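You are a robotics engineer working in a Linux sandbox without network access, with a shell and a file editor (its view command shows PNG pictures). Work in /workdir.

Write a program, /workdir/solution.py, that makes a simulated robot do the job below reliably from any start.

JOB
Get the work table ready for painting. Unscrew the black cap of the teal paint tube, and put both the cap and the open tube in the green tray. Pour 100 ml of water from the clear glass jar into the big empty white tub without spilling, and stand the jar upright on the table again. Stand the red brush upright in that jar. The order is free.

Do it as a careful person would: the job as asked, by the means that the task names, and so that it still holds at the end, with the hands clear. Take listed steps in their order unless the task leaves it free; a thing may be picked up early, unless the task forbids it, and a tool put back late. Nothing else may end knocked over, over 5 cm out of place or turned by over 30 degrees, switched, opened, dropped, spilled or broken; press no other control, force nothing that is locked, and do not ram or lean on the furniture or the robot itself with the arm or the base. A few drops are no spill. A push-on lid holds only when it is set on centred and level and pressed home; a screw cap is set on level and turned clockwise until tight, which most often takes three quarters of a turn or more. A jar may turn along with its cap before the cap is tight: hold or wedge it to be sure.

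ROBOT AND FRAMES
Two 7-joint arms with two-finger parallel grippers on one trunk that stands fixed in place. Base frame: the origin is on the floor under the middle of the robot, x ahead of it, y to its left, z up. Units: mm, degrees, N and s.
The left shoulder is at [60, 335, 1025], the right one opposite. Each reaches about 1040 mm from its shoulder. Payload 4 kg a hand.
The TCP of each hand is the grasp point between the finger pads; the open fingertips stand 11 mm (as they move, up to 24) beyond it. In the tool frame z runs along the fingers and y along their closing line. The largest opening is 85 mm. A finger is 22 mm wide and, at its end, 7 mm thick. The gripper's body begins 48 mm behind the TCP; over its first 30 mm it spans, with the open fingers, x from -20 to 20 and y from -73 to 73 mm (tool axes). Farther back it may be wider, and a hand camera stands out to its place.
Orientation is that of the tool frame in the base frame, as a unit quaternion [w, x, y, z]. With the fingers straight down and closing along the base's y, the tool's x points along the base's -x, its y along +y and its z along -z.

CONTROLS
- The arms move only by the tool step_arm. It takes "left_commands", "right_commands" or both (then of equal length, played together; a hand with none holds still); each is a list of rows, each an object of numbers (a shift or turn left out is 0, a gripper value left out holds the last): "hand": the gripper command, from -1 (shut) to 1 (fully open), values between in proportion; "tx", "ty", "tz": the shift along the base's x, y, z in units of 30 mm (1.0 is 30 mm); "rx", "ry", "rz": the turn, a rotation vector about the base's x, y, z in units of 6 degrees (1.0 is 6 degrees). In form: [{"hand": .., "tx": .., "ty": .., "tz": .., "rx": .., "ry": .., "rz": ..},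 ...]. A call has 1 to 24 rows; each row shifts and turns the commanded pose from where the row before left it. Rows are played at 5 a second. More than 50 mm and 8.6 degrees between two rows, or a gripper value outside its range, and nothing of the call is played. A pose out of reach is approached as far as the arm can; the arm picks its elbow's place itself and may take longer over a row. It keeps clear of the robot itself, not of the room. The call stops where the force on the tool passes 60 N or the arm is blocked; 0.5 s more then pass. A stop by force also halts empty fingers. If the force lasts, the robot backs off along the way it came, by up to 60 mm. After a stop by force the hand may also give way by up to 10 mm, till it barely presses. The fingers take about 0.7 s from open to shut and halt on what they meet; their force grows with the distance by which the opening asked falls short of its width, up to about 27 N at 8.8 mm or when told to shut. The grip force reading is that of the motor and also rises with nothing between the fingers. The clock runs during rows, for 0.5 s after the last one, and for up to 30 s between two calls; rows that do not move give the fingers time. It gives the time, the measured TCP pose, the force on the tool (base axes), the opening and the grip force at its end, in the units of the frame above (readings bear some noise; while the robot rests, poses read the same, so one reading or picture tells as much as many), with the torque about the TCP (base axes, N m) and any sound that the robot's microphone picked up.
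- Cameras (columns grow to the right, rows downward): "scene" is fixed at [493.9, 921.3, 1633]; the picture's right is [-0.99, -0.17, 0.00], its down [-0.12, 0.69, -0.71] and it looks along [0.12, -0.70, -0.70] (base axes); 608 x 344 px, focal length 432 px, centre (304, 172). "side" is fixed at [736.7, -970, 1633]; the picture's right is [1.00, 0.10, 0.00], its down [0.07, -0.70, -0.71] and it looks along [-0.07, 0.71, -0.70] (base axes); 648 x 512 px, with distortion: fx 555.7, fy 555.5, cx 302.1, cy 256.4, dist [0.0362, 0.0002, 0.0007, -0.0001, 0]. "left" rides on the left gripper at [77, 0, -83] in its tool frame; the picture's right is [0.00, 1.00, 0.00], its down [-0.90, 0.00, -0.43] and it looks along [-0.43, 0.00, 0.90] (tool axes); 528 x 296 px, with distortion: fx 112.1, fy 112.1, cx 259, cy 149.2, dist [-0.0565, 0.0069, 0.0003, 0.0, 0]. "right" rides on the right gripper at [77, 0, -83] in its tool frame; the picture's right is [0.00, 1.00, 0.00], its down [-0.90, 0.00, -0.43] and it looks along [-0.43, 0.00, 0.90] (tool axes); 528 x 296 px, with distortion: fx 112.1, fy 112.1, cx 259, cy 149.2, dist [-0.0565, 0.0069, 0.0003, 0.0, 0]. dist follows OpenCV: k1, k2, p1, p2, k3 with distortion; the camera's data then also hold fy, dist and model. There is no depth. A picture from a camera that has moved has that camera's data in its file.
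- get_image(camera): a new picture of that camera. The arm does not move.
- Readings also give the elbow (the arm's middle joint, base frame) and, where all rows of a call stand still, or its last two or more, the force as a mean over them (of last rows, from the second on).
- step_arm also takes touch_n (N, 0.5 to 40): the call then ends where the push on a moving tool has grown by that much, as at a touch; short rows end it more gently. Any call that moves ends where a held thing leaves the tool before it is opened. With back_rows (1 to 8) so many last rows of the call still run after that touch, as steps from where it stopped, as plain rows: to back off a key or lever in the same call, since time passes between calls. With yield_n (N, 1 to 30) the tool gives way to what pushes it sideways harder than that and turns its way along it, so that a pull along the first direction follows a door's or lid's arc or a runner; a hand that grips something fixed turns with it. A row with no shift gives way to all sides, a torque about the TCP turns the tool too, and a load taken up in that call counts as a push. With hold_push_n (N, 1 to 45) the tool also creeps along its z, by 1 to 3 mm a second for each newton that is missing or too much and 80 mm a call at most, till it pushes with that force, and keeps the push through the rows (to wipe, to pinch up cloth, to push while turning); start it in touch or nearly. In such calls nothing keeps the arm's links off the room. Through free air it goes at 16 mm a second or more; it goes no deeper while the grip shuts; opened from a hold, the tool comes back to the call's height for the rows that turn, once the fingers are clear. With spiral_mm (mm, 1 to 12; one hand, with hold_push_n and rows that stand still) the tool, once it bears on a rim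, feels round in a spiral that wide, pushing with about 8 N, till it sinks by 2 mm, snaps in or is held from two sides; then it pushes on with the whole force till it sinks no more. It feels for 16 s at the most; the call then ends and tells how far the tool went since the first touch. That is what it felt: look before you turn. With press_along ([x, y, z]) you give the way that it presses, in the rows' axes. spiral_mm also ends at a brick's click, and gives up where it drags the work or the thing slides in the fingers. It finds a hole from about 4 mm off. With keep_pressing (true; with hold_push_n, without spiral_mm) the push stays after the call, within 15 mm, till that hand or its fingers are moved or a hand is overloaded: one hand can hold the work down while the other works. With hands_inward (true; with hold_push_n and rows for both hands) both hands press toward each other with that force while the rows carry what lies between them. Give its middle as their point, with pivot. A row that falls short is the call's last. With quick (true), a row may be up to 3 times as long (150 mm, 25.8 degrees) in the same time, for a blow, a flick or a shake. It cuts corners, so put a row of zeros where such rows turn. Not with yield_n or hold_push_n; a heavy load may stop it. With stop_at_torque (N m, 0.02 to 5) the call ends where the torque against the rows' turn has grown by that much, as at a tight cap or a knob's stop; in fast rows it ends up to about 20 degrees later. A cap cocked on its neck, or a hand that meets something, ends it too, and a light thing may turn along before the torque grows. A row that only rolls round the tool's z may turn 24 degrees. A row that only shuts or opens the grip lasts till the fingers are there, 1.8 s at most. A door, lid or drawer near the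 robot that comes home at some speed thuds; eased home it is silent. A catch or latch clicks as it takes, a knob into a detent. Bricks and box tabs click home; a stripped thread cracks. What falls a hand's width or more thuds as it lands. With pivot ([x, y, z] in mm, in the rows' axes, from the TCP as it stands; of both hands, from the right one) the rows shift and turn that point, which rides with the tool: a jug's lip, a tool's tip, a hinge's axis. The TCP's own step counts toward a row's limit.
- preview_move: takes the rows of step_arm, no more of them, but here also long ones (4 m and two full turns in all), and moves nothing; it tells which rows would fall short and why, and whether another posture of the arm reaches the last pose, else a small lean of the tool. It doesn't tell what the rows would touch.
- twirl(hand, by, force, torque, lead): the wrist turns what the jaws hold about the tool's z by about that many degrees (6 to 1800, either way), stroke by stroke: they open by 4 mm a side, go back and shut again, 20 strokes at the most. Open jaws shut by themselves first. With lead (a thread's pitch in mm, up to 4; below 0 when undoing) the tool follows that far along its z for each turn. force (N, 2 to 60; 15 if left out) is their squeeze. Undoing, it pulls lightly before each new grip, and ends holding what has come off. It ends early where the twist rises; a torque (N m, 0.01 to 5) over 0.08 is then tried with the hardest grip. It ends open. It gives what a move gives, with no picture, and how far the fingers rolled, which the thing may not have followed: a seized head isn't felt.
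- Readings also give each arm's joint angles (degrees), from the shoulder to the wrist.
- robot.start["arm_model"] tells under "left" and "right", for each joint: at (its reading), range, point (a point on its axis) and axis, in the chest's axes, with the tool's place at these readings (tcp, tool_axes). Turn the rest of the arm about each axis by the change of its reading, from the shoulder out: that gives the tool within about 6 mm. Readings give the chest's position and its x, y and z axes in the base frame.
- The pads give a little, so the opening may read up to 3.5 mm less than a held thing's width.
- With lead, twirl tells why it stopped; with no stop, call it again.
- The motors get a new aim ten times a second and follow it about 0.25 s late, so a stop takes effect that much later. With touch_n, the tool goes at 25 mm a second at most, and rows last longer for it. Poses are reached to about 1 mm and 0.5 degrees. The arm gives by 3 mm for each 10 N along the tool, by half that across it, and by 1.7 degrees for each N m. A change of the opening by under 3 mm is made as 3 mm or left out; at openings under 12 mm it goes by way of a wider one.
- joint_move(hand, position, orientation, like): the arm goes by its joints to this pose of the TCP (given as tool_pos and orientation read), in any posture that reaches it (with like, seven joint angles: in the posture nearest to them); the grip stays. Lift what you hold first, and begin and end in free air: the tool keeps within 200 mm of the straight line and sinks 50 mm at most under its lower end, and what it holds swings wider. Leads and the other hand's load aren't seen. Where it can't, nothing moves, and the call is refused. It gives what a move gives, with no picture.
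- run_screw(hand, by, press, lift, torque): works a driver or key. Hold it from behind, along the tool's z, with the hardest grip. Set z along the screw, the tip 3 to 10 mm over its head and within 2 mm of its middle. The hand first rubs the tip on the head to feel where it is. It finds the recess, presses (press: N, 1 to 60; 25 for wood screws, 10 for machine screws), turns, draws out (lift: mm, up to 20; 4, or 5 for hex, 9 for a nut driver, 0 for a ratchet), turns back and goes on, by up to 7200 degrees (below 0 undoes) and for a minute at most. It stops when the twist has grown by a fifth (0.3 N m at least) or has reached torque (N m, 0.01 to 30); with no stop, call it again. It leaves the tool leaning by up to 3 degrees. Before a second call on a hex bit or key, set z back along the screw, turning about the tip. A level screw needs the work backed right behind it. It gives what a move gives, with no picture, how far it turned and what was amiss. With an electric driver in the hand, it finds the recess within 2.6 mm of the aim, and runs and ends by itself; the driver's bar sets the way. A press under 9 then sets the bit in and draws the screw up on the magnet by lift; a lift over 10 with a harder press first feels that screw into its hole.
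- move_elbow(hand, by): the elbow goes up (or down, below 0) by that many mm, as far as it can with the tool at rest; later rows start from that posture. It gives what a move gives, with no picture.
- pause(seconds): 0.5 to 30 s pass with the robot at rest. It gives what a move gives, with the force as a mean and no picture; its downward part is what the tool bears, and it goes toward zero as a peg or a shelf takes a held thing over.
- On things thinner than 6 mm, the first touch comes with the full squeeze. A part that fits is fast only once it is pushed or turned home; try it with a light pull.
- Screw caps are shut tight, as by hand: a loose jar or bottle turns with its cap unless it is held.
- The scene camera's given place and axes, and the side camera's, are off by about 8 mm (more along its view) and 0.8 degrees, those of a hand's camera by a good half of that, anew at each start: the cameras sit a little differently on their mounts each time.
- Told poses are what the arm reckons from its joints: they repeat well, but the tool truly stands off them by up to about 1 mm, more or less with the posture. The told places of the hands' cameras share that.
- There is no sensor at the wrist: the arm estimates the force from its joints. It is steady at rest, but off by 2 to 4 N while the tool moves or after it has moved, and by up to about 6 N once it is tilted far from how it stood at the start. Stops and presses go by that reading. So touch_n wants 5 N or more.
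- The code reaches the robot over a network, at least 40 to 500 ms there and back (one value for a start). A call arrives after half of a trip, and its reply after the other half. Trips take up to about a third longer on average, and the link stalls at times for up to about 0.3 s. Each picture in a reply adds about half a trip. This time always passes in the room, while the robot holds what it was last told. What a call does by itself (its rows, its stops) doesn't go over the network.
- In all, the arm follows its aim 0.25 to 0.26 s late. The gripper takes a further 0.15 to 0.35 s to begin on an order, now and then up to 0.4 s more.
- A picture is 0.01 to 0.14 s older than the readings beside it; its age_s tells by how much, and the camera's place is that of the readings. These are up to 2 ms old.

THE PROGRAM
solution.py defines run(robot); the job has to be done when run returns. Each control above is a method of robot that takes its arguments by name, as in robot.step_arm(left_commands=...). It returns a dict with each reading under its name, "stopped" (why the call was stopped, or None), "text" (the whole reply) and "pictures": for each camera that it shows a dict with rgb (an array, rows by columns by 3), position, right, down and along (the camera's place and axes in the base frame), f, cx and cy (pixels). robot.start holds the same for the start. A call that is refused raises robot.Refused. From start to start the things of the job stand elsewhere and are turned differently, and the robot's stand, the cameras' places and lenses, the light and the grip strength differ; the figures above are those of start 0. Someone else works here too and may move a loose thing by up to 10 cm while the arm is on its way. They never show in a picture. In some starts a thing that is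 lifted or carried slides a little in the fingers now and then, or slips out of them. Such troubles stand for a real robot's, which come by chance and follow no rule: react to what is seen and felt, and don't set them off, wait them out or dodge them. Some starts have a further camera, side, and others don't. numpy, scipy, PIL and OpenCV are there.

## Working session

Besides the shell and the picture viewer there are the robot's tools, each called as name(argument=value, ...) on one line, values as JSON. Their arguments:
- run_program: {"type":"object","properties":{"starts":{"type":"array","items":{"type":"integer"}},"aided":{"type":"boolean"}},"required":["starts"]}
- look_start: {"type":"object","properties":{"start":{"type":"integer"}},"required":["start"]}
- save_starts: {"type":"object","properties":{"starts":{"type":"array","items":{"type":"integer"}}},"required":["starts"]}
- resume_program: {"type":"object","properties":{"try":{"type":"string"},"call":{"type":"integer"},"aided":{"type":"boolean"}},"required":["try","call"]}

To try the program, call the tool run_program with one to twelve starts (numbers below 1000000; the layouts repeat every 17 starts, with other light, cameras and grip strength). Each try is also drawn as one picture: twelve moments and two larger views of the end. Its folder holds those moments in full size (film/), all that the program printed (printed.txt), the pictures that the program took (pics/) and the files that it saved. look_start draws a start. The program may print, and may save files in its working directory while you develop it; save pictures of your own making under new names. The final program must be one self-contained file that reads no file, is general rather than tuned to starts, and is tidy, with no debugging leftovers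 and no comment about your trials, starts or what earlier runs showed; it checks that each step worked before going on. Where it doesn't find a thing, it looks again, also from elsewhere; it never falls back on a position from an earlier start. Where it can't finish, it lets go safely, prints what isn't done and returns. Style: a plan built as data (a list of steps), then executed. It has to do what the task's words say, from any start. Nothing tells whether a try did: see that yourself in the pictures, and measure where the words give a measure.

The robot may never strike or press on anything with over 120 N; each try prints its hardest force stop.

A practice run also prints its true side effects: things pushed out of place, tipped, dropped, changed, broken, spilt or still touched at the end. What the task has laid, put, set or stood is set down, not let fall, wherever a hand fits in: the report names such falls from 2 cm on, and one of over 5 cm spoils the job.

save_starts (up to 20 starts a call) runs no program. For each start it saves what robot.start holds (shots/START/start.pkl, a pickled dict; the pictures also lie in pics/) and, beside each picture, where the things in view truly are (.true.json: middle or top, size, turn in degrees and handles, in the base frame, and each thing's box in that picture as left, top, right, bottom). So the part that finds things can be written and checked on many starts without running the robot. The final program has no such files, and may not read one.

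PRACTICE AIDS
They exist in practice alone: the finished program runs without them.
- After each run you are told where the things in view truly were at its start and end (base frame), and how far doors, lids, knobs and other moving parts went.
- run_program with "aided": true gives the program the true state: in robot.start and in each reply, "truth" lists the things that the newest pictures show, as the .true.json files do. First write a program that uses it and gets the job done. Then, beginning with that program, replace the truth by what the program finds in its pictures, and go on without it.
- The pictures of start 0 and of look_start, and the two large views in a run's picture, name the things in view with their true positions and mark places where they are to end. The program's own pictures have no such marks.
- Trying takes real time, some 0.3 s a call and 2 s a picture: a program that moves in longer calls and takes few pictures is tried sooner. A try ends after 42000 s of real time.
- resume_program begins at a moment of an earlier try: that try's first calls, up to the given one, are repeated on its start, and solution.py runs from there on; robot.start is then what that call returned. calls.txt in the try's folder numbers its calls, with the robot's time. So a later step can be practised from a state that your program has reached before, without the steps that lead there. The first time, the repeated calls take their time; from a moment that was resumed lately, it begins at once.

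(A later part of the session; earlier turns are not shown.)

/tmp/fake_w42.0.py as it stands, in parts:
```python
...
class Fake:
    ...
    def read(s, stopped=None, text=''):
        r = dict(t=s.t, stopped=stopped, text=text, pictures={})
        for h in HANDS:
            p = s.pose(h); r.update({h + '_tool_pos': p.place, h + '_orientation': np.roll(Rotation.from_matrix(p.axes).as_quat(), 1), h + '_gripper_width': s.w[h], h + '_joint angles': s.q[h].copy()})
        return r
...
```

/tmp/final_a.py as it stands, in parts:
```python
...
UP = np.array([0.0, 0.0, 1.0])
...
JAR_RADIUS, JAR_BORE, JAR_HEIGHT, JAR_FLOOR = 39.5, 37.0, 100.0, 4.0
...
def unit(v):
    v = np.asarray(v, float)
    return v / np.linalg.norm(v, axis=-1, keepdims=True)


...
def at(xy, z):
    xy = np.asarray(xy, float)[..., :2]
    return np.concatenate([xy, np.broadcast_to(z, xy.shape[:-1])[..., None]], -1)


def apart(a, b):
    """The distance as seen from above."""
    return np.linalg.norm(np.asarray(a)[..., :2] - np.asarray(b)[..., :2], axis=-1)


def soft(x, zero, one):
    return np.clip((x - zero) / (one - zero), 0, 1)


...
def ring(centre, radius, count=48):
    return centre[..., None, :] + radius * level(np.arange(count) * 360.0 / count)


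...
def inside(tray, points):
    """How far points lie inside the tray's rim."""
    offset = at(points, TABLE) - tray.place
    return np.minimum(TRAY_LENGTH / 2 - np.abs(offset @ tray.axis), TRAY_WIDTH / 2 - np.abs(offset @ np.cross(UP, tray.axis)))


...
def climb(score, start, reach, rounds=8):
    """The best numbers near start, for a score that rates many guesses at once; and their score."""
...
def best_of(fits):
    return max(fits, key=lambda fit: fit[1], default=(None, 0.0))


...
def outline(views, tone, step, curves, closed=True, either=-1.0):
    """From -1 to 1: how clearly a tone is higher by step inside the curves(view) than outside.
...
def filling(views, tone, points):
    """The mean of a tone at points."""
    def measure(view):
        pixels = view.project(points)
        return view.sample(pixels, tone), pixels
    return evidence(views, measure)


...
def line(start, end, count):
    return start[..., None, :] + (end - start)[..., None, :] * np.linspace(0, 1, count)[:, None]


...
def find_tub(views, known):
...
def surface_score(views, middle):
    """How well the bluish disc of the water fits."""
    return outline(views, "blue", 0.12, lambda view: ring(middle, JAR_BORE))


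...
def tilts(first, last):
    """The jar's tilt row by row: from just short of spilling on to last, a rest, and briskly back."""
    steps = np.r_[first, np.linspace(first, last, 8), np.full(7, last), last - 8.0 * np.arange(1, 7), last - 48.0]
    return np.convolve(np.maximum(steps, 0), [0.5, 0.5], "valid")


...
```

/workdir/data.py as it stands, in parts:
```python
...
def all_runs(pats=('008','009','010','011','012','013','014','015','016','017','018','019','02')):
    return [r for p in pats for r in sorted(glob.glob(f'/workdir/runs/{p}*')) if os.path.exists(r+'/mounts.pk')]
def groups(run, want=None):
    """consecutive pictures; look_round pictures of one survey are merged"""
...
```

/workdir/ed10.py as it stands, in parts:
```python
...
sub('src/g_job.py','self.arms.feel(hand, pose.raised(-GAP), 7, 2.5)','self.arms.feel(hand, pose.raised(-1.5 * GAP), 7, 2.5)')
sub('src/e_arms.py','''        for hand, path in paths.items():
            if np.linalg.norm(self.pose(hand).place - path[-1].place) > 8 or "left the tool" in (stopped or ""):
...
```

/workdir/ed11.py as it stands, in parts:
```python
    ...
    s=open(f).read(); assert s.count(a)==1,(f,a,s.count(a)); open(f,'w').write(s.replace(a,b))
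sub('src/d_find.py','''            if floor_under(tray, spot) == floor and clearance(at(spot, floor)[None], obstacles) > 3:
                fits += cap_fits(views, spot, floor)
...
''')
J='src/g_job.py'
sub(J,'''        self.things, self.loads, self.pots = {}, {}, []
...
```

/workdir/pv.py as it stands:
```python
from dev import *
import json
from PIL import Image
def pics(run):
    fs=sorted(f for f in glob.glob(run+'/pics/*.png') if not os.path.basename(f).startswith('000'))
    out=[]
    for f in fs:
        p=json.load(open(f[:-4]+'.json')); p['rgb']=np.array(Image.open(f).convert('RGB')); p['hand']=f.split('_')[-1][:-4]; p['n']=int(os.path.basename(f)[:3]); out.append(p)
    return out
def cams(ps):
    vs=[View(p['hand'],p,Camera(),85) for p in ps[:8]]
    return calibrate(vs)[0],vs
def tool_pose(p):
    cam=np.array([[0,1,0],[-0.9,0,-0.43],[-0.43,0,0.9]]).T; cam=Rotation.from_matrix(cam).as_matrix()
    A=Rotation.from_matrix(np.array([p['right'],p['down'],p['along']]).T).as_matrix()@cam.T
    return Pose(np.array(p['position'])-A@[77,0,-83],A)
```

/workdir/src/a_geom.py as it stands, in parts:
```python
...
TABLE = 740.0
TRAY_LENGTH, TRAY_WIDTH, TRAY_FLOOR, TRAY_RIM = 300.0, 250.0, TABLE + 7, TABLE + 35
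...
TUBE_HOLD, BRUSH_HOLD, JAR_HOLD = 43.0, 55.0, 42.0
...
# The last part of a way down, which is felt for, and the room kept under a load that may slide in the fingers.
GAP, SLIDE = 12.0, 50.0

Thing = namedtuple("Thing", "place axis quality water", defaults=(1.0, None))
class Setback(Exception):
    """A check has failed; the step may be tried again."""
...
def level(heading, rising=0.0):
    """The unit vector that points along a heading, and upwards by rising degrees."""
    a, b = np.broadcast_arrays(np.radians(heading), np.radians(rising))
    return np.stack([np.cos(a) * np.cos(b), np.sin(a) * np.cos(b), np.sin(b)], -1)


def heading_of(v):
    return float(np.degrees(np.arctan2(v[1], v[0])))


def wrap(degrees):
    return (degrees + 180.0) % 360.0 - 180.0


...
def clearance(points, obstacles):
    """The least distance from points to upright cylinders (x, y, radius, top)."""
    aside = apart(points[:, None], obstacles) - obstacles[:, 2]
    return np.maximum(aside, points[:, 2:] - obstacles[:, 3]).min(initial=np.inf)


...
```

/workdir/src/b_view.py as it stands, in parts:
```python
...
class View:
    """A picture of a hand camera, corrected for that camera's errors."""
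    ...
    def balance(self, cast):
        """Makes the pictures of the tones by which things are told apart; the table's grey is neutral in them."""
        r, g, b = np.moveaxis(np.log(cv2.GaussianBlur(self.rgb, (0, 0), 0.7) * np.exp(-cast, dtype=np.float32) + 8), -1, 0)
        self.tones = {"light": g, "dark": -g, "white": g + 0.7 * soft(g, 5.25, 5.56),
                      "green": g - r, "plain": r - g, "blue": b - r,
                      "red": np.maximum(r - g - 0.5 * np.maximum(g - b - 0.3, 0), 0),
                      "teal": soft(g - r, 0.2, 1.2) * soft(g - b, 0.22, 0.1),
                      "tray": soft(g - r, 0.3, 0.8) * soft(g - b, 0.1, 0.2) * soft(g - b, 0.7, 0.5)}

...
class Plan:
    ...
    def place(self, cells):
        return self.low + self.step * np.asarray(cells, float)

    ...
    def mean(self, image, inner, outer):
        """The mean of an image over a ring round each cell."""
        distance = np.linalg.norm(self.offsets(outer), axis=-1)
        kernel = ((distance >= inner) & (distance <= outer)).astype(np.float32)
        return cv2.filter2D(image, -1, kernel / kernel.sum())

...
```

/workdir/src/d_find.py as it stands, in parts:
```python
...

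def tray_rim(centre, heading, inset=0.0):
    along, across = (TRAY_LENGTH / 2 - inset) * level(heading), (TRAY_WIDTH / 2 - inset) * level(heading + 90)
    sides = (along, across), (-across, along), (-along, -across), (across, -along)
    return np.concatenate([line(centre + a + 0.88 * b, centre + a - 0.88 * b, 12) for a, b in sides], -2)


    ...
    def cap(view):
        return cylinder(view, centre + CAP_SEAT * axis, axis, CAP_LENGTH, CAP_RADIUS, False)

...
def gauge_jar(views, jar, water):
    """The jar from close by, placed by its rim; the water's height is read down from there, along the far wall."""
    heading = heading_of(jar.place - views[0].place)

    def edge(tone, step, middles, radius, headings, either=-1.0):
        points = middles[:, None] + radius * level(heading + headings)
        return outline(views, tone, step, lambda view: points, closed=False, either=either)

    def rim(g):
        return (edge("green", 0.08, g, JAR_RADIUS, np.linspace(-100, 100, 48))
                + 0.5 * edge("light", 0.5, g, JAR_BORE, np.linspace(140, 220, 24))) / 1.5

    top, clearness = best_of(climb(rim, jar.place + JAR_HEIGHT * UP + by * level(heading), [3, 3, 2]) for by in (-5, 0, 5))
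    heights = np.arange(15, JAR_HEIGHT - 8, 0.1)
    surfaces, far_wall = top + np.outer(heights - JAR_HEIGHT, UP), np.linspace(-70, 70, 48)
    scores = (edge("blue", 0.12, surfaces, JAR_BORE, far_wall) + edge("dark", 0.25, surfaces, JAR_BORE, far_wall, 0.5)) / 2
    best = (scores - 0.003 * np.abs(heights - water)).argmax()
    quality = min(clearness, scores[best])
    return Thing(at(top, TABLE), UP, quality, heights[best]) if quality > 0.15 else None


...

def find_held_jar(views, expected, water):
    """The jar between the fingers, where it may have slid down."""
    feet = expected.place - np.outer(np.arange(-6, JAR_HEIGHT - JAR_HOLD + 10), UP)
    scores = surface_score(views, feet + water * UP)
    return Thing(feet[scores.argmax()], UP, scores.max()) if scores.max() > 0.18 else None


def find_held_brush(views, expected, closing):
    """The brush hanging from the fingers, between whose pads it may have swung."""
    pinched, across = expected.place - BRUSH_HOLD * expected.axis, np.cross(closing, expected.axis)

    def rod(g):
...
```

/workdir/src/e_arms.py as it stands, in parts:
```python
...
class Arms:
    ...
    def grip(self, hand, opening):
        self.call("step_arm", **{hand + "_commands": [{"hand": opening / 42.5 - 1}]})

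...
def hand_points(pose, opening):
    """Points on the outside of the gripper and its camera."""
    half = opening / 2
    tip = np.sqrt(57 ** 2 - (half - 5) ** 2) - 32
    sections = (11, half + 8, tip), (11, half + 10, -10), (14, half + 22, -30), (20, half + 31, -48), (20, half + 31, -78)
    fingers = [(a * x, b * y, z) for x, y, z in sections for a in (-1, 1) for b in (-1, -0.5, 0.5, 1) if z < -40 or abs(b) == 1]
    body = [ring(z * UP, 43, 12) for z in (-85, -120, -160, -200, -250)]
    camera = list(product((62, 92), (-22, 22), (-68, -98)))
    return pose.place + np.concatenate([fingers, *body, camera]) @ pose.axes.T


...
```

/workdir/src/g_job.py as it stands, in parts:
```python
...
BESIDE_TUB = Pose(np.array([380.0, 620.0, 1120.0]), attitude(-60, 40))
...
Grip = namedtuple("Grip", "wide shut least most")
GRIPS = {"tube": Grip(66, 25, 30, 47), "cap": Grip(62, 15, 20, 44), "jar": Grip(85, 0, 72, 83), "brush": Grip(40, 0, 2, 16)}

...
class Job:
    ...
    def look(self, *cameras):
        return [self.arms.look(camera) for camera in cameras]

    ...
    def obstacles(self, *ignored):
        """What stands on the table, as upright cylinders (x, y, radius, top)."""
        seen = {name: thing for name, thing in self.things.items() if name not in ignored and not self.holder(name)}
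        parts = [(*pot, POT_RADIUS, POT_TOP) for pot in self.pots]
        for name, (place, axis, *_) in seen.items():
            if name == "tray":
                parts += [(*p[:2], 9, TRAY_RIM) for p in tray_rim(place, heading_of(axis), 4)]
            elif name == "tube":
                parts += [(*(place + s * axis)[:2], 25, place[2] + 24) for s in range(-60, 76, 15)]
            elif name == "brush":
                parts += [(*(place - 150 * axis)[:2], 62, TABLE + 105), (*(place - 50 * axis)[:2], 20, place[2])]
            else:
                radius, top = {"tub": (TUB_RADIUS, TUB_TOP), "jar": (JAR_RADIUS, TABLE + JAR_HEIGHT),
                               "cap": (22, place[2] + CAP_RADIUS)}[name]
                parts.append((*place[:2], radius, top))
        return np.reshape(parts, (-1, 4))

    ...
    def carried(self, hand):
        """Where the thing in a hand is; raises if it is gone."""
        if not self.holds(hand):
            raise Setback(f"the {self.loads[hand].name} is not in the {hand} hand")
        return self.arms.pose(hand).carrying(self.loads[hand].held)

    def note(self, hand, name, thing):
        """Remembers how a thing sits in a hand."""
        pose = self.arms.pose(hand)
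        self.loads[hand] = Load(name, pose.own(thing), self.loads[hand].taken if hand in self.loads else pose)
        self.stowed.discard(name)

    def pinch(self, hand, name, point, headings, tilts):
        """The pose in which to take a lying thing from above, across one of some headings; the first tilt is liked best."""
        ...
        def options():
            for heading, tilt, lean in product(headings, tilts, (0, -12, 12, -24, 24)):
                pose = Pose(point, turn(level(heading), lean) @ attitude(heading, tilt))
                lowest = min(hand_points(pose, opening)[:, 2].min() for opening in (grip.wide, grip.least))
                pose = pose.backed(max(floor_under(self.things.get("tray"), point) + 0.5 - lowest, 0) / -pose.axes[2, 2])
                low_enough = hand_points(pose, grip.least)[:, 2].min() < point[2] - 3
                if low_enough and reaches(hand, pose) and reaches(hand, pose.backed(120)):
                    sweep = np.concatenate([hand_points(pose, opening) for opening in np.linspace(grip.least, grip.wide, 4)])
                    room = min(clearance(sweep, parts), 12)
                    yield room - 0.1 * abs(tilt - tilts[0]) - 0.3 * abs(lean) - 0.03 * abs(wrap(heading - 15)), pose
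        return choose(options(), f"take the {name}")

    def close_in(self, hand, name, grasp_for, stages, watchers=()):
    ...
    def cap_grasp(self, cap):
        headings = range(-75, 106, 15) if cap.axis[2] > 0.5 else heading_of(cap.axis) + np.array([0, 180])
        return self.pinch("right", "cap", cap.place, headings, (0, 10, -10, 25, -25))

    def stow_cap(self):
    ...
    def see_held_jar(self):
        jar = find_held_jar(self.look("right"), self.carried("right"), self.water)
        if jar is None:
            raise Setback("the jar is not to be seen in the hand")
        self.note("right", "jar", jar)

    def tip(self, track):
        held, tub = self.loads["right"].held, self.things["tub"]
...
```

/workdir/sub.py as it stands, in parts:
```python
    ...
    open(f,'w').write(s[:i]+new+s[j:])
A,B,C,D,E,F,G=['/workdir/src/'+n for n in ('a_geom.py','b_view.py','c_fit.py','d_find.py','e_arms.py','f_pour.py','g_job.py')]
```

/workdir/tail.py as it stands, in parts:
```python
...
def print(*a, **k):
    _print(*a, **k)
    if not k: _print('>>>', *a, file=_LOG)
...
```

View /workdir/v/a.png

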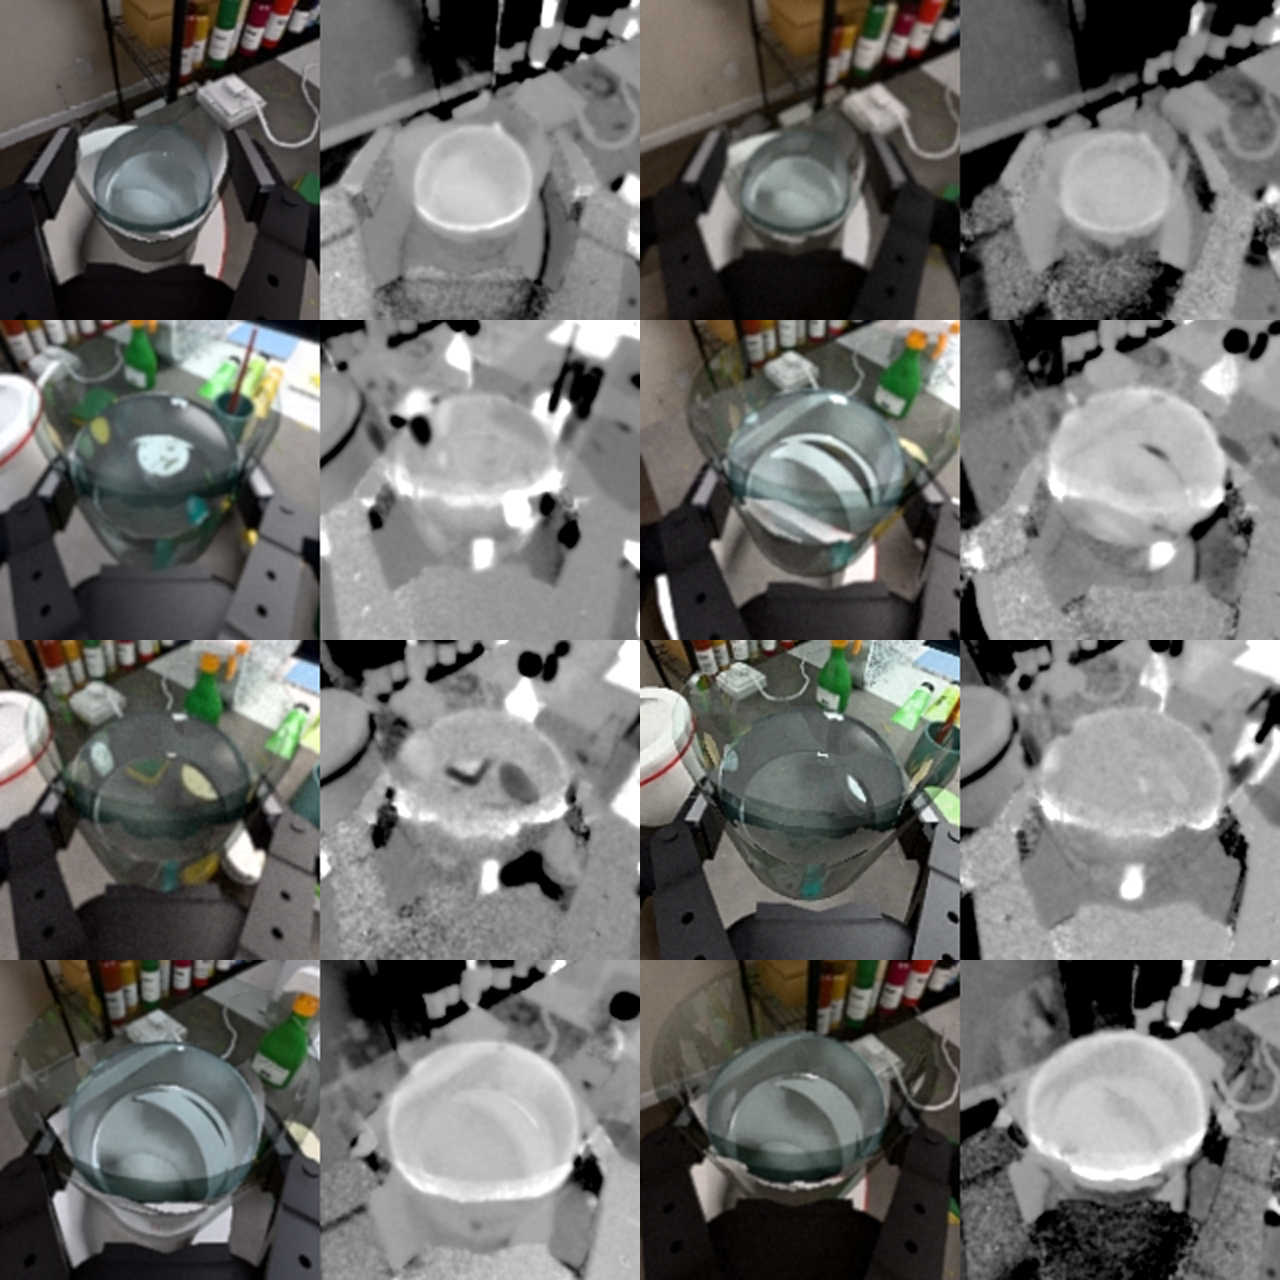

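```bash
cd /workdir && cat > e45.py <<'E'
from hj import *
def new(views, expected, closing, water):
    ways = np.array([-UP, np.cross(UP, closing), closing])
    def score(g): return surface_score(views, expected.place + water * UP + g @ ways)
    fits=[climb(score, [down, ahead, 0], [5, 5, 2], 5) for down in range(0, 80, 10) for ahead in (-10, 5, 20)]
    return fits
out=[]
for d in D:
    if d['tag'].startswith('012') and (d['e'].water or 62)>70: continue
    c=unit(at(d['P'].axes[:,1],0)); 
    t=time.time(); fits=new([d['v']],d['e'],c,d['e'].water or 62); t=time.time()-t
    g,q=best_of(fits); other=best_of(f for f in fits if abs(f[0][0]-g[0])>20)
    out.append((q-other[1],d['tag'],g.round(),round(q,2),other[0].round(),round(other[1],2)))
print(t, np.cross(UP,c)@d['P'].axes[:,2])
out.sort(key=lambda o:o[0])
for o in out[:12]: print(*o[1:])
print('--'); 
for o in out:
    if abs(o[2]).max()>7: print(*o[1:])
G=np.array([o[2] for o in out if o[2][0]<20]); print(G.mean(0),G.std(0),len(G), np.percentile([o[3] for o in out],[0,10,50]))
E
python3 e45.py
```

```text
0.10955643653869629 0.9413862741436776
013/84:27 [ 9. -1.  2.] 0.51 [44.  3.  1.] 0.51
014/91:64 [48. -1.  2.] 0.27 [80. -2.  1.] 0.27
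013/64:28 [-2.  1.  3.] 0.4 [19. 22. -2.] 0.3
014/85:64 [ 6. 10.  1.] 0.36 [81. 10. -3.] 0.23
014/94:64 [7. 5. 3.] 0.4 [37.  3.  2.] 0.22
017/127:82 [60.  7.  1.] 0.65 [34.  6.  0.] 0.47
017/133:81 [1. 1. 0.] 0.45 [52.  6. -0.] 0.25
017/128:78 [ 5.  1. -0.] 0.41 [32. 30.  2.] 0.2
014/88:64 [ 7. 11.  1.] 0.39 [38. 21.  4.] 0.17
016/117:112 [4. 8. 0.] 0.48 [48.  4. -1.] 0.24
015/106:64 [6. 8. 1.] 0.51 [45.  5.  4.] 0.26
014/95:64 [1. 1. 1.] 0.49 [65. 17. -4.] 0.23
--
013/84:27 [ 9. -1.  2.] 0.51 [44.  3.  1.] 0.51
014/91:64 [48. -1.  2.] 0.27 [80. -2.  1.] 0.27
014/85:64 [ 6. 10.  1.] 0.36 [81. 10. -3.] 0.23
017/127:82 [60.  7.  1.] 0.65 [34.  6.  0.] 0.47
014/88:64 [ 7. 11.  1.] 0.39 [38. 21.  4.] 0.17
016/117:112 [4. 8. 0.] 0.48 [48.  4. -1.] 0.24
015/106:64 [6. 8. 1.] 0.51 [45.  5.  4.] 0.26
016/123:94 [10.  8.  1.] 0.55 [53.  4.  0.] 0.28
017/129:81 [7. 8. 1.] 0.47 [48.  5. -2.] 0.19
016/120:119 [3. 8. 1.] 0.53 [51.  6. -0.] 0.23
016/124:96 [5. 9. 1.] 0.62 [45.  6.  2.] 0.31
016/118:128 [10. 12.  0.] 0.5 [37. -1.  0.] 0.12
015/103:64 [4. 8. 2.] 0.6 [48.  5.  2.] 0.22
012/68:373 [ 9.  3. -0.] 0.57 [54. -5.  0.] 0.18
017/126:80 [9. 1. 1.] 0.74 [31. 31. -1.] 0.34
[1.77 2.41 0.41] [3.38 3.42 1.19] 73 [0.27 0.46 0.59]
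```

```bash
cd /workdir && cat > e45.py <<'E'
from hj import *
for d in D: d['v'].tones['water']=soft(d['v'].tones['blue'],0.05,0.22).astype(np.float32)
V={'a':lambda vs,m,w: surface_score(vs,m)+filling(vs,'water',ring(m,JAR_BORE-5)),
   'b':lambda vs,m,w: surface_score(vs,m)+0.5*(filling(vs,'water',ring(m,JAR_BORE-5))-filling(vs,'water',ring(m,JAR_BORE+6))),
   'c':lambda vs,m,w: outline(vs,'water',0.4,lambda view:ring(m,JAR_BORE)),
   'd':lambda vs,m,w: surface_score(vs,m)+(filling(vs,'water',ring(m,JAR_BORE-5))-filling(vs,'water',ring(m,JAR_BORE+6))),
   'e':lambda vs,m,w: surface_score(vs,m)+0.7*outline(vs,'green',0.08,lambda view:ring(m+(JAR_HEIGHT-w)*UP,JAR_RADIUS)),
   'f':lambda vs,m,w: outline(vs,'water',0.4,lambda view:ring(m,JAR_BORE))+0.5*filling(vs,'water',ring(m,JAR_BORE-5))}
for name,f in V.items():
    out=[]
    for d in D:
        if d['tag'].startswith('012') and (d['e'].water or 62)>70: continue
        c=unit(at(d['P'].axes[:,1],0)); w=d['e'].water or 62; ways=np.array([-UP,np.cross(UP,c),c])
        fits=[climb(lambda g:f([d['v']],d['e'].place+w*UP+g@ways,w),[down,ahead,0],[5,5,2],5) for down in range(0,80,10) for ahead in (-5,10)]
        slid=d['tag'] in('013/84:27','017/127:82')
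        a=best_of(x for x in fits if x[0][0]<20); b=best_of(x for x in fits if x[0][0]>25)
        if slid: a,b=b,a
        out.append((round(a[1]-b[1],2),d['tag'],a[0].round(),round(a[1],2),slid))
    out.sort(key=lambda o:o[0]); G=np.array([o[2] for o in out if not o[4]])
    print(name,[(float(o[0]),o[1]) for o in out[:5]],'\n   slid',[(float(o[0]),o[2],o[3]) for o in out if o[4]],G.mean(0),G.std(0),np.percentile([o[3] for o in out],[0,10,50]))
E
python3 e45.py
```

```text
a [(0.05, '014/91:64'), (0.21, '014/94:64'), (0.25, '017/128:78'), (0.26, '014/88:64'), (0.27, '014/85:64')] 
   slid [(0.38, array([44.,  2.,  1.]), 1.11), (0.74, array([59.,  7.,  1.]), 1.44)] [2.04 3.62 0.58] [3.02 3.05 1.18] [0.88 1.19 1.37]
b [(0.05, '014/91:64'), (0.16, '013/84:27'), (0.23, '014/94:64'), (0.27, '014/85:64'), (0.35, '014/88:64')] 
   slid [(0.16, array([43.,  2.,  1.]), 0.77), (0.45, array([60.,  7.,  1.]), 1.01)] [1.79 3.12 0.47] [3.16 3.29 1.18] [0.47 0.77 0.95]
c [(0.07, '014/91:64'), (0.19, '014/94:64'), (0.21, '013/64:28'), (0.22, '012/64:62'), (0.22, '017/128:78')] 
   slid [(0.38, array([46.,  4.,  1.]), 0.67), (0.6, array([61.,  7.,  1.]), 0.83)] [3.75 4.34 0.78] [3.06 3.39 1.2 ] [0.33 0.51 0.65]
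d [(0.13, '014/91:64'), (0.32, '013/84:27'), (0.33, '014/94:64'), (0.34, '014/85:64'), (0.48, '014/88:64')] 
   slid [(0.32, array([43.,  2.,  1.]), 1.04), (0.69, array([59.,  7.,  1.]), 1.37)] [1.68 3.14 0.66] [2.75 2.43 1.16] [0.71 1.13 1.32]
e [(-0.08, '014/91:64'), (0.08, '015/111:64'), (0.1, '017/126:80'), (0.11, '016/123:94'), (0.12, '014/88:64')] 
   slid [(0.26, array([48.,  2.,  1.]), 0.82), (0.63, array([61.,  7.,  0.]), 0.99)] [0.55 0.53 0.34] [1.82 1.61 0.98] [0.36 0.62 0.82]
f [(0.05, '014/91:64'), (0.2, '014/94:64'), (0.23, '017/128:78'), (0.24, '013/64:28'), (0.27, '014/93:64')] 
   slid [(0.56, array([46.,  3.,  1.]), 0.97), (0.85, array([60.,  7.,  1.]), 1.21)] [3.88 4.86 0.86] [2.87 2.82 1.26] [0.58 0.85 1.04]
```

```bash
cd /workdir && python3 - <<'E'
from pv import *
T={126:(459,375),127:(491,415),128:(540,248),129:(489,226),130:(491,379),131:(481,307),132:(505,253),133:(502,377),134:(505,364),136:(586,449),137:(549,371)}
for s,t in T.items():
    ps=pics(f'runs/017_start{s}'); C,vs=cams(ps)
    tub=find_tub(vs,None); out=[(tub.place[:2]-t).round(),round(tub.quality,2)]
    for p in ps:
        if p['hand']=='left' and apart(tool_pose(p).place,BESIDE_TUB.place)<10:
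            n=find_tub([View('left',p,C['left'],85)],tub); out+=[p['n'],(n.place[:2]-t).round(),round(n.quality,2)]
    print(s,*out)
E
python3 - <<'E'
from data import *
for run in all_runs(('016','010','011')):
    gs=groups(run)
    seen=set()
    for g in gs:
        if 'cap' in g.T and 'tray' in g.T and g.who in('look_round','close_in') and not g.first:
            c=np.array(g.T['cap']['centre']); t=g.T['tray']; 
            if c[2]<775 and 'cap' in g.things and 'tray' in g.things:
                key=tuple((c/5).round())
                if key in seen: continue
                seen.add(key); b=g.things['cap']
                print(g.tag,g.who,c.round(),'inside',round(float(inside(g.things['tray'],c))),'belief',(b.place-c).round(),b.axis.round(1),'trayaxis',g.things['tray'].axis.round(1)[:2])
E
```

```text
126 [-3. -3.] 0.58 81 [ 1. -5.] 0.83
127 [-3.  1.] 0.81 83 [-3.  3.] 0.76
128 [ 4. -2.] 0.77 79 [-2.  4.] 0.94
129 [-0. -1.] 0.83 82 [-1. -1.] 1.0
130 [ 6. -4.] 0.76 82 [-3.  6.] 0.84 85 [-0.  3.] 0.88
131 [ 1. -1.] 0.8 82 [0. 4.] 0.99
132 [-0.  0.] 0.85 80 [0. 2.] 1.0
133 [ 2. -1.] 0.83 82 [-3.  5.] 0.87
134 [-1. -4.] 0.78 81 [-1.  3.] 0.88
136 [ 1. -4.] 0.89 81 [-1. -0.] 0.96
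137 [-0. -3.] 0.85 80 [-1.  2.] 0.99
016/114:54 look_round [542. 183. 752.] inside -455 belief [  24. -521.  152.] [ 0.3 -0.4 -0.9] trayaxis [0.9 0.3]
016/114:84 close_in [ 537. -369.  756.] inside 53 belief [-7.  2.  3.] [0. 0. 1.] trayaxis [1.  0.3]
016/115:56 look_round [ 653. -222.  752.] inside -20 belief [-162. -104.  153.] [ 0.3 -0.4 -0.9] trayaxis [1.  0.2]
016/115:79 look_round [ 645. -203.  752.] inside -36 belief [  7. -17.   0.] [0. 0. 1.] trayaxis [1.  0.2]
016/116:80 close_in [ 672. -263.  756.] inside 56 belief [ 1.  3. 10.] [-0.2  1.   0. ] trayaxis [-0.  1.]
016/117:72 look_round [ 661. -204.  752.] inside -29 belief [ 23. -70. 151.] [ 0.5 -0.4 -0.8] trayaxis [-0.1  1. ]
016/117:102 close_in [ 688. -342.  756.] inside 54 belief [-4. -2.  3.] [0. 0. 1.] trayaxis [-0.  1.]
016/118:56 look_round [ 689. -200.  752.] inside -34 belief [-80. -77. 151.] [ 0.3 -0.4 -0.9] trayaxis [0. 1.]
016/119:72 look_round [ 653. -251.  752.] inside -52 belief [ 94.  32. 152.] [ 0.5 -0.4 -0.8] trayaxis [-0.  1.]
016/119:102 close_in [ 759. -254.  756.] inside 59 belief [-4.  1.  3.] [0. 0. 1.] trayaxis [0. 1.]
016/121:54 look_round [ 646. -199.  752.] inside -69 belief [ -27. -117.  152.] [ 0.3 -0.4 -0.9] trayaxis [1.  0.1]
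016/121:84 close_in [ 620. -350.  756.] inside 51 belief [-3. -2.  3.] [0. 0. 1.] trayaxis [1.  0.1]
016/122:54 look_round [568.  -1. 752.] inside -293 belief [ -63. -375.  153.] [ 0.3 -0.4 -0.9] trayaxis [-1.   0.2]
016/122:84 close_in [ 510. -382.  756.] inside 54 belief [-4.  1.  3.] [0. 0. 1.] trayaxis [-1.   0.2]
016/123:54 look_round [615. 229. 752.] inside -385 belief [-131. -545.  152.] [ 0.3 -0.4 -0.9] trayaxis [0.9 0.4]
016/123:84 close_in [ 644. -271.  756.] inside 63 belief [-4. -0.  3.] [0. 0. 1.] trayaxis [0.9 0.4]
016/124:56 look_round [ 632. -167.  752.] inside -169 belief [ -30. -228.  152.] [ 0.4 -0.5 -0.8] trayaxis [1.  0.2]
016/124:86 close_in [ 615. -429.  756.] inside 52 belief [-1.  2.  3.] [0. 0. 1.] trayaxis [1.  0.2]
016/125:54 look_round [ 612. -219.  752.] inside -43 belief [ 94.  58. 152.] [ 0.4 -0.3 -0.9] trayaxis [-0.  1.]
011/40:56 close_in [ 728. -162.  756.] inside 52 belief [0. 0. 0.] [0. 0. 1.] trayaxis [0. 1.]
011/48:38 look_round [ 623. -149.  752.] inside -57 belief [-65. 188. 228.] [ 0.  -0.9 -0.4] trayaxis [ 0. -1.]
011/48:75 close_in [ 663. -333.  756.] inside 54 belief [0. 0. 0.] [0. 0. 1.] trayaxis [ 0. -1.]
011/49:82 close_in [ 702. -355.  756.] inside 65 belief [0. 0. 0.] [0. 0. 1.] trayaxis [ 0.1 -1. ]
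011/52:56 close_in [ 723. -215.  756.] inside 55 belief [0. 0. 0.] [0. 0. 1.] trayaxis [0. 1.]
011/53:82 close_in [ 634. -323.  756.] inside 58 belief [0. 0. 0.] [0. 0. 1.] trayaxis [-1.  -0.1]
011/54:56 close_in [ 514. -403.  756.] inside 59 belief [0. 0. 0.] [0. 0. 1.] trayaxis [-1.   0.2]
011/55:82 close_in [ 476. -330.  756.] inside 56 belief [0. 0. 0.] [0. 0. 1.] trayaxis [-0.9 -0.4]
011/56:56 close_in [ 648. -403.  756.] inside 68 belief [0. 0. 0.] [0. 0. 1.] trayaxis [-1.  -0.2]
011/58:82 close_in [ 673. -266.  756.] inside 56 belief [0. 0. 0.] [0. 0. 1.] trayaxis [0. 1.]
011/59:56 close_in [ 726. -214.  756.] inside 54 belief [0. 0. 0.] [0. 0. 1.] trayaxis [0. 1.]
011/60:56 close_in [ 719. -275.  756.] inside 64 belief [0. 0. 0.] [0. 0. 1.] trayaxis [0. 1.]
011/61:56 close_in [ 636. -389.  756.] inside 66 belief [0. 0. 0.] [0. 0. 1.] trayaxis [1.  0.3]
```

```bash
cd /workdir && grep -H "has moved" runs/01[0-57]*/printed.txt | sort | uniq -c | sed 's/runs\///;s/\/printed.txt//' | head -30; python3 - <<'E'
from data import *
W={}
for run in all_runs(('010','011','012','013','014','015','016')):
    gs=groups(run); T0=gs[0].T
    for g in gs:
        for h,(n,_) in g.loads.items(): W.setdefault((n,h),[]).append(g.read[h+'_gripper_width'])
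    for n in ('tray','tub','jar','tube','brush'):
        for g in gs[1:]:
            if n in [l[0] for l in g.loads.values()]: break
            if n in g.T and n in T0 and apart(g.T[n]['centre'],T0[n]['centre'])>15: print(g.tag,g.who,n,T0[n]['centre'],g.T[n]['centre']); break
for k,v in W.items(): print(k,np.percentile(v,[0,2,50,98,100]))
E
```

```text
      1 010_start50:The cap has moved.
      9 012_start65:The brush has moved.
      1 012_start65:The jar has moved.
      1 012_start66:The brush has moved.
      5 012_start66:The jar has moved.
      3 012_start67:The brush has moved.
      4 012_start67:The jar has moved.
      4 012_start68:The brush has moved.
      1 012_start69:The brush has moved.
      5 012_start69:The jar has moved.
      6 012_start70:The jar has moved.
      1 012_start73:The jar has moved.
      2 013_start64:The brush has moved.
      4 013_start75:The brush has moved.
      1 013_start76:The brush has moved.
      1 013_start82:The brush has moved.
      2 015_start106:The brush has moved.
      1 017_start130:The tub has moved.
      4 017_start135:The tray has moved.
010/56:101 other tub [520.0, 421.0, 819.0] [518.0, 439.0, 819.0]
011/52:87 look_round brush [871.0, 70.0, 855.0] [919.0, -30.0, 745.0]
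011/59:88 look_round brush [871.0, 70.0, 855.0] [582.0, 32.0, 745.0]
012/65:213 look_round tub [502.0, 377.0, 819.0] [452.0, 515.0, 819.0]
012/66:183 close_in brush [871.0, 70.0, 855.0] [884.0, 91.0, 855.0]
012/67:159 look_round brush [871.0, 120.0, 855.0] [904.0, 129.0, 855.0]
012/69:182 close_in brush [871.0, 70.0, 855.0] [883.0, 81.0, 855.0]
012/70:153 look_round brush [871.0, 70.0, 855.0] [882.0, 83.0, 855.0]
013/79:62 look_round tub [491.0, 379.0, 819.0] [467.0, 427.0, 819.0]
013/79:35 look_round jar [534.0, 36.0, 790.0] [648.0, 214.0, 793.0]
016/115:79 look_round tray [565.0, -391.0, 757.0] [571.0, -377.0, 757.0]
016/125:140 close_in tray [780.0, -260.0, 757.0] [772.0, -239.0, 757.0]
('tube', 'right') [34.3  34.72 35.9  37.2  60.1 ]
('jar', 'right') [77.1 77.2 78.7 79.2 79.4]
('brush', 'left') [7.2  7.68 8.4  9.6  9.6 ]
('cap', 'right') [35.6  35.67 36.5  37.   37.  ]
('cap', 'left') [14.8 14.8 36.7 37.  37. ]
```

```bash
cd /workdir && cat > ed12.py <<'E'
def sub(p,*pairs):
    s=open('src/'+p).read()
    for a,b in pairs:
        assert s.count(a)==1,(p,a,s.count(a)); s=s.replace(a,b)
    open('src/'+p,'w').write(s)
sub('a_geom.py',('GAP, SLIDE = 12.0, 50.0','GAP, SLIDE = 12.0, 65.0'))
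sub('b_view.py',('''"green": g - r, "plain": r - g, "blue": b - r,''','''"green": g - r, "plain": r - g, "blue": b - r, "water": soft(b - r, 0.05, 0.22),'''))
sub('d_find.py',
('''def tray_rim(centre, heading, inset=0.0):
''','''def tray_rim(centre, heading, inset=0.0, share=0.88, count=12):
    """Points along the tray's four sides, over a share of their length."""
'''),
('line(centre + a + 0.88 * b, centre + a - 0.88 * b, 12)','line(centre + a + share * b, centre + a - share * b, count)'),
('''    top, clearness = best_of(climb(rim, jar.place + JAR_HEIGHT * UP + by * level(heading), [3, 3, 2]) for by in (-5, 0, 5))
''','''    top = at(jar.place, TABLE + JAR_HEIGHT)
    top, clearness = best_of(climb(rim, top + by * level(heading), [3, 3, 2]) for by in (-5, 0, 5))
'''),
('''def find_held_jar(views, expected, water):
    """The jar between the fingers, where it may have slid down."""
    feet = expected.place - np.outer(np.arange(-6, JAR_HEIGHT - JAR_HOLD + 10), UP)
    scores = surface_score(views, feet + water * UP)
    return Thing(feet[scores.argmax()], UP, scores.max()) if scores.max() > 0.18 else None
''','''def find_held_jar(views, expected, water):
    """The jar between the fingers, where it may have slid; the water's tint tells its surface from the rim."""
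    def score(feet):
        surface = feet + water * UP
        tint = filling(views, "water", ring(surface, JAR_BORE - 5)) - filling(views, "water", ring(surface, JAR_BORE + 6))
        rim = outline(views, "green", 0.08, lambda view: ring(feet + JAR_HEIGHT * UP, JAR_RADIUS))
        return (surface_score(views, surface) + tint + 0.7 * rim) / 2.7

    foot, quality = best_of(climb(score, expected.place - by * UP, [6, 6, 5], 5) for by in range(0, 80, 10))
    return Thing(foot, UP, quality) if quality > 0.2 else None
'''))
sub('e_arms.py',('''    fingers = [(a * x, b * y, z) for x, y, z in sections for a in (-1, 1) for b in (-1, -0.5, 0.5, 1) if z < -40 or abs(b) == 1]
''','''    fingers = [(a * x, b * y, z) for (x, y, z), a, b in product(sections, (-1, 0, 1), (-1, -0.5, 0.5, 1))
               if z < -40 or abs(b) == 1]
'''))
sub('g_job.py',
('"cap": Grip(62, 15, 20, 44)','"cap": Grip(62, 13, 17, 40)'),
('''[(*p[:2], 9, TRAY_RIM) for p in tray_rim(place, heading_of(axis), 4)]''','''[(*p[:2], 7, TRAY_RIM) for p in tray_rim(place, heading_of(axis), 6, 1.0, 45)]'''),
('''np.linspace(grip.least, grip.wide, 4)])
                    room = min(clearance(sweep, parts), 12)
                    yield room - 0.1 * abs(tilt - tilts[0]) - 0.3 * abs(lean) - 0.03 * abs(wrap(heading - 15)), pose
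''','''np.linspace(grip.least, grip.wide, 4)])
                    room = min(clearance(sweep, parts), 12)
                    if room > -2:
                        yield room - 0.1 * abs(tilt - tilts[0]) - 0.3 * abs(lean) - 0.03 * abs(wrap(heading - 15)), pose
'''),
('''        headings = range(-75, 106, 15) if cap.axis[2] > 0.5 else heading_of(cap.axis) + np.array([0, 180])
        return self.pinch("right", "cap", cap.place, headings, (0, 10, -10, 25, -25))
''','''        """A lying cap is taken across or by its ends, and one that is close by something a little off its middle."""
        parts = self.obstacles("cap")
        point = max([cap.place, *ring(cap.place, 5, 8)], key=lambda point: min(clearance(point[None], parts), 25))
        headings = range(-75, 106, 15) if cap.axis[2] > 0.5 else heading_of(cap.axis) + np.arange(0, 360, 90)
        return self.pinch("right", "cap", point, headings, (0, 10, -10, 25, -25))
'''),
('''        jar = find_held_jar(self.look("right"), self.carried("right"), self.water)
        if jar is None:
            raise Setback("the jar is not to be seen in the hand")
        self.note("right", "jar", jar)
''','''        jar = find_held_jar(self.look("right"), self.carried("right"), self.water)
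        if jar is None:
            raise Setback("the jar is not to be seen in the hand")
        if np.linalg.norm(jar.place - self.carried("right").place) > 8:
            self.note("right", "jar", jar)
'''))
E
python3 ed12.py && cat > e45.py <<'E'
from hj import *
out=[]
for d in D:
    w=d['e'].water or 62
    t=time.time(); j=find_held_jar([d['v']],d['e'],62 if w>70 else w); t=time.time()-t
    out.append((j.quality if j else 0,d['tag'],(j.place-d['e'].place).round() if j else None))
out.sort(key=lambda o:o[0]); print(t)
for k,o in enumerate(out):
    if k<6 or np.linalg.norm(o[2])>7: print(round(o[0],2),*o[1:])
print(np.median([o[0] for o in out]))
E
python3 e45.py; python3 fake.py 2>&1 | sed 's/The brush leans in the jar by 5 degrees.|//' | cut -c1-200
```

```text
0.12116479873657227
0.28 014/91:64 [ -3.  -2. -29.]
0.34 014/88:64 [ 5.  6. -4.]
0.35 014/94:64 [ 6. -1. -4.]
0.37 014/85:64 [ 7.  5. -3.]
0.47 017/133:81 [1. 0. 0.]
0.47 016/118:128 [-0. -0. -0.]
0.48 013/84:27 [  2.   2. -48.]
0.52 016/120:119 [ 4.  6. -3.]
0.53 016/119:112 [ 3.  6. -7.]
0.53 012/68:307 [ 4.  6. -2.]
0.59 017/130:84 [ 4.  6. -3.]
0.6 017/135:176 [ 3.  6. -5.]
0.6 015/103:64 [ 5.  4. -3.]
0.63 017/127:82 [  4.   6. -61.]
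0.64 017/126:80 [ 1. -0. -8.]
0.5573046195313582
L0 t177 wet49 The job is done.  l-hand/tray:6@open_fingers<put_in_tray
L1 t174 wet48 The job is done.  l-hand/tray:6@open_fingers<put_in_tray
L2 t174 wet48 The job is done.  l-hand/tray:7@open_fingers<put_in_tray
L3 t177 wet49 The job is done.  l-hand/tray:6@open_fingers<put_in_tray l/jump:8@lower_brush<stand_brush
L4 t173 wet48 The job is done.  
L5 t176 wet49 The job is done.  l-hand/tray:4@open_fingers<put_in_tray
L6 t173 wet48 The job is done.  l-hand/tray:6@open_fingers<put_in_tray
L7 t177 wet49 The job is done.  l-hand/tray:6@open_fingers<put_in_tray
L8 t175 wet49 The job is done.  l-hand/tray:6@open_fingers<put_in_tray
L9 t176 wet49 The job is done.  l-hand/tray:4@open_fingers<put_in_tray l/jump:1@lower_brush<stand_brush
L10 t174 wet48 The job is done.  l/jump:3@lower_brush<stand_brush
L11 t175 wet48 The job is done.  l-hand/tray:7@open_fingers<put_in_tray l/jump:7@lower_brush<stand_brush
L12 t175 wet48 The job is done.  l/jump:6@lower_brush<stand_brush
L13 t178 wet49 The job is done.  
L14 t174 wet48 The job is done.  l-hand/tray:6@open_fingers<put_in_tray
L15 t177 wet49 The job is done.  l-hand/tray:4@open_fingers<put_in_tray l/jump:3@lower_brush<stand_brush
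L16 t176 wet48 The job is done.  l-hand/tray:6@open_fingers<put_in_tray
```

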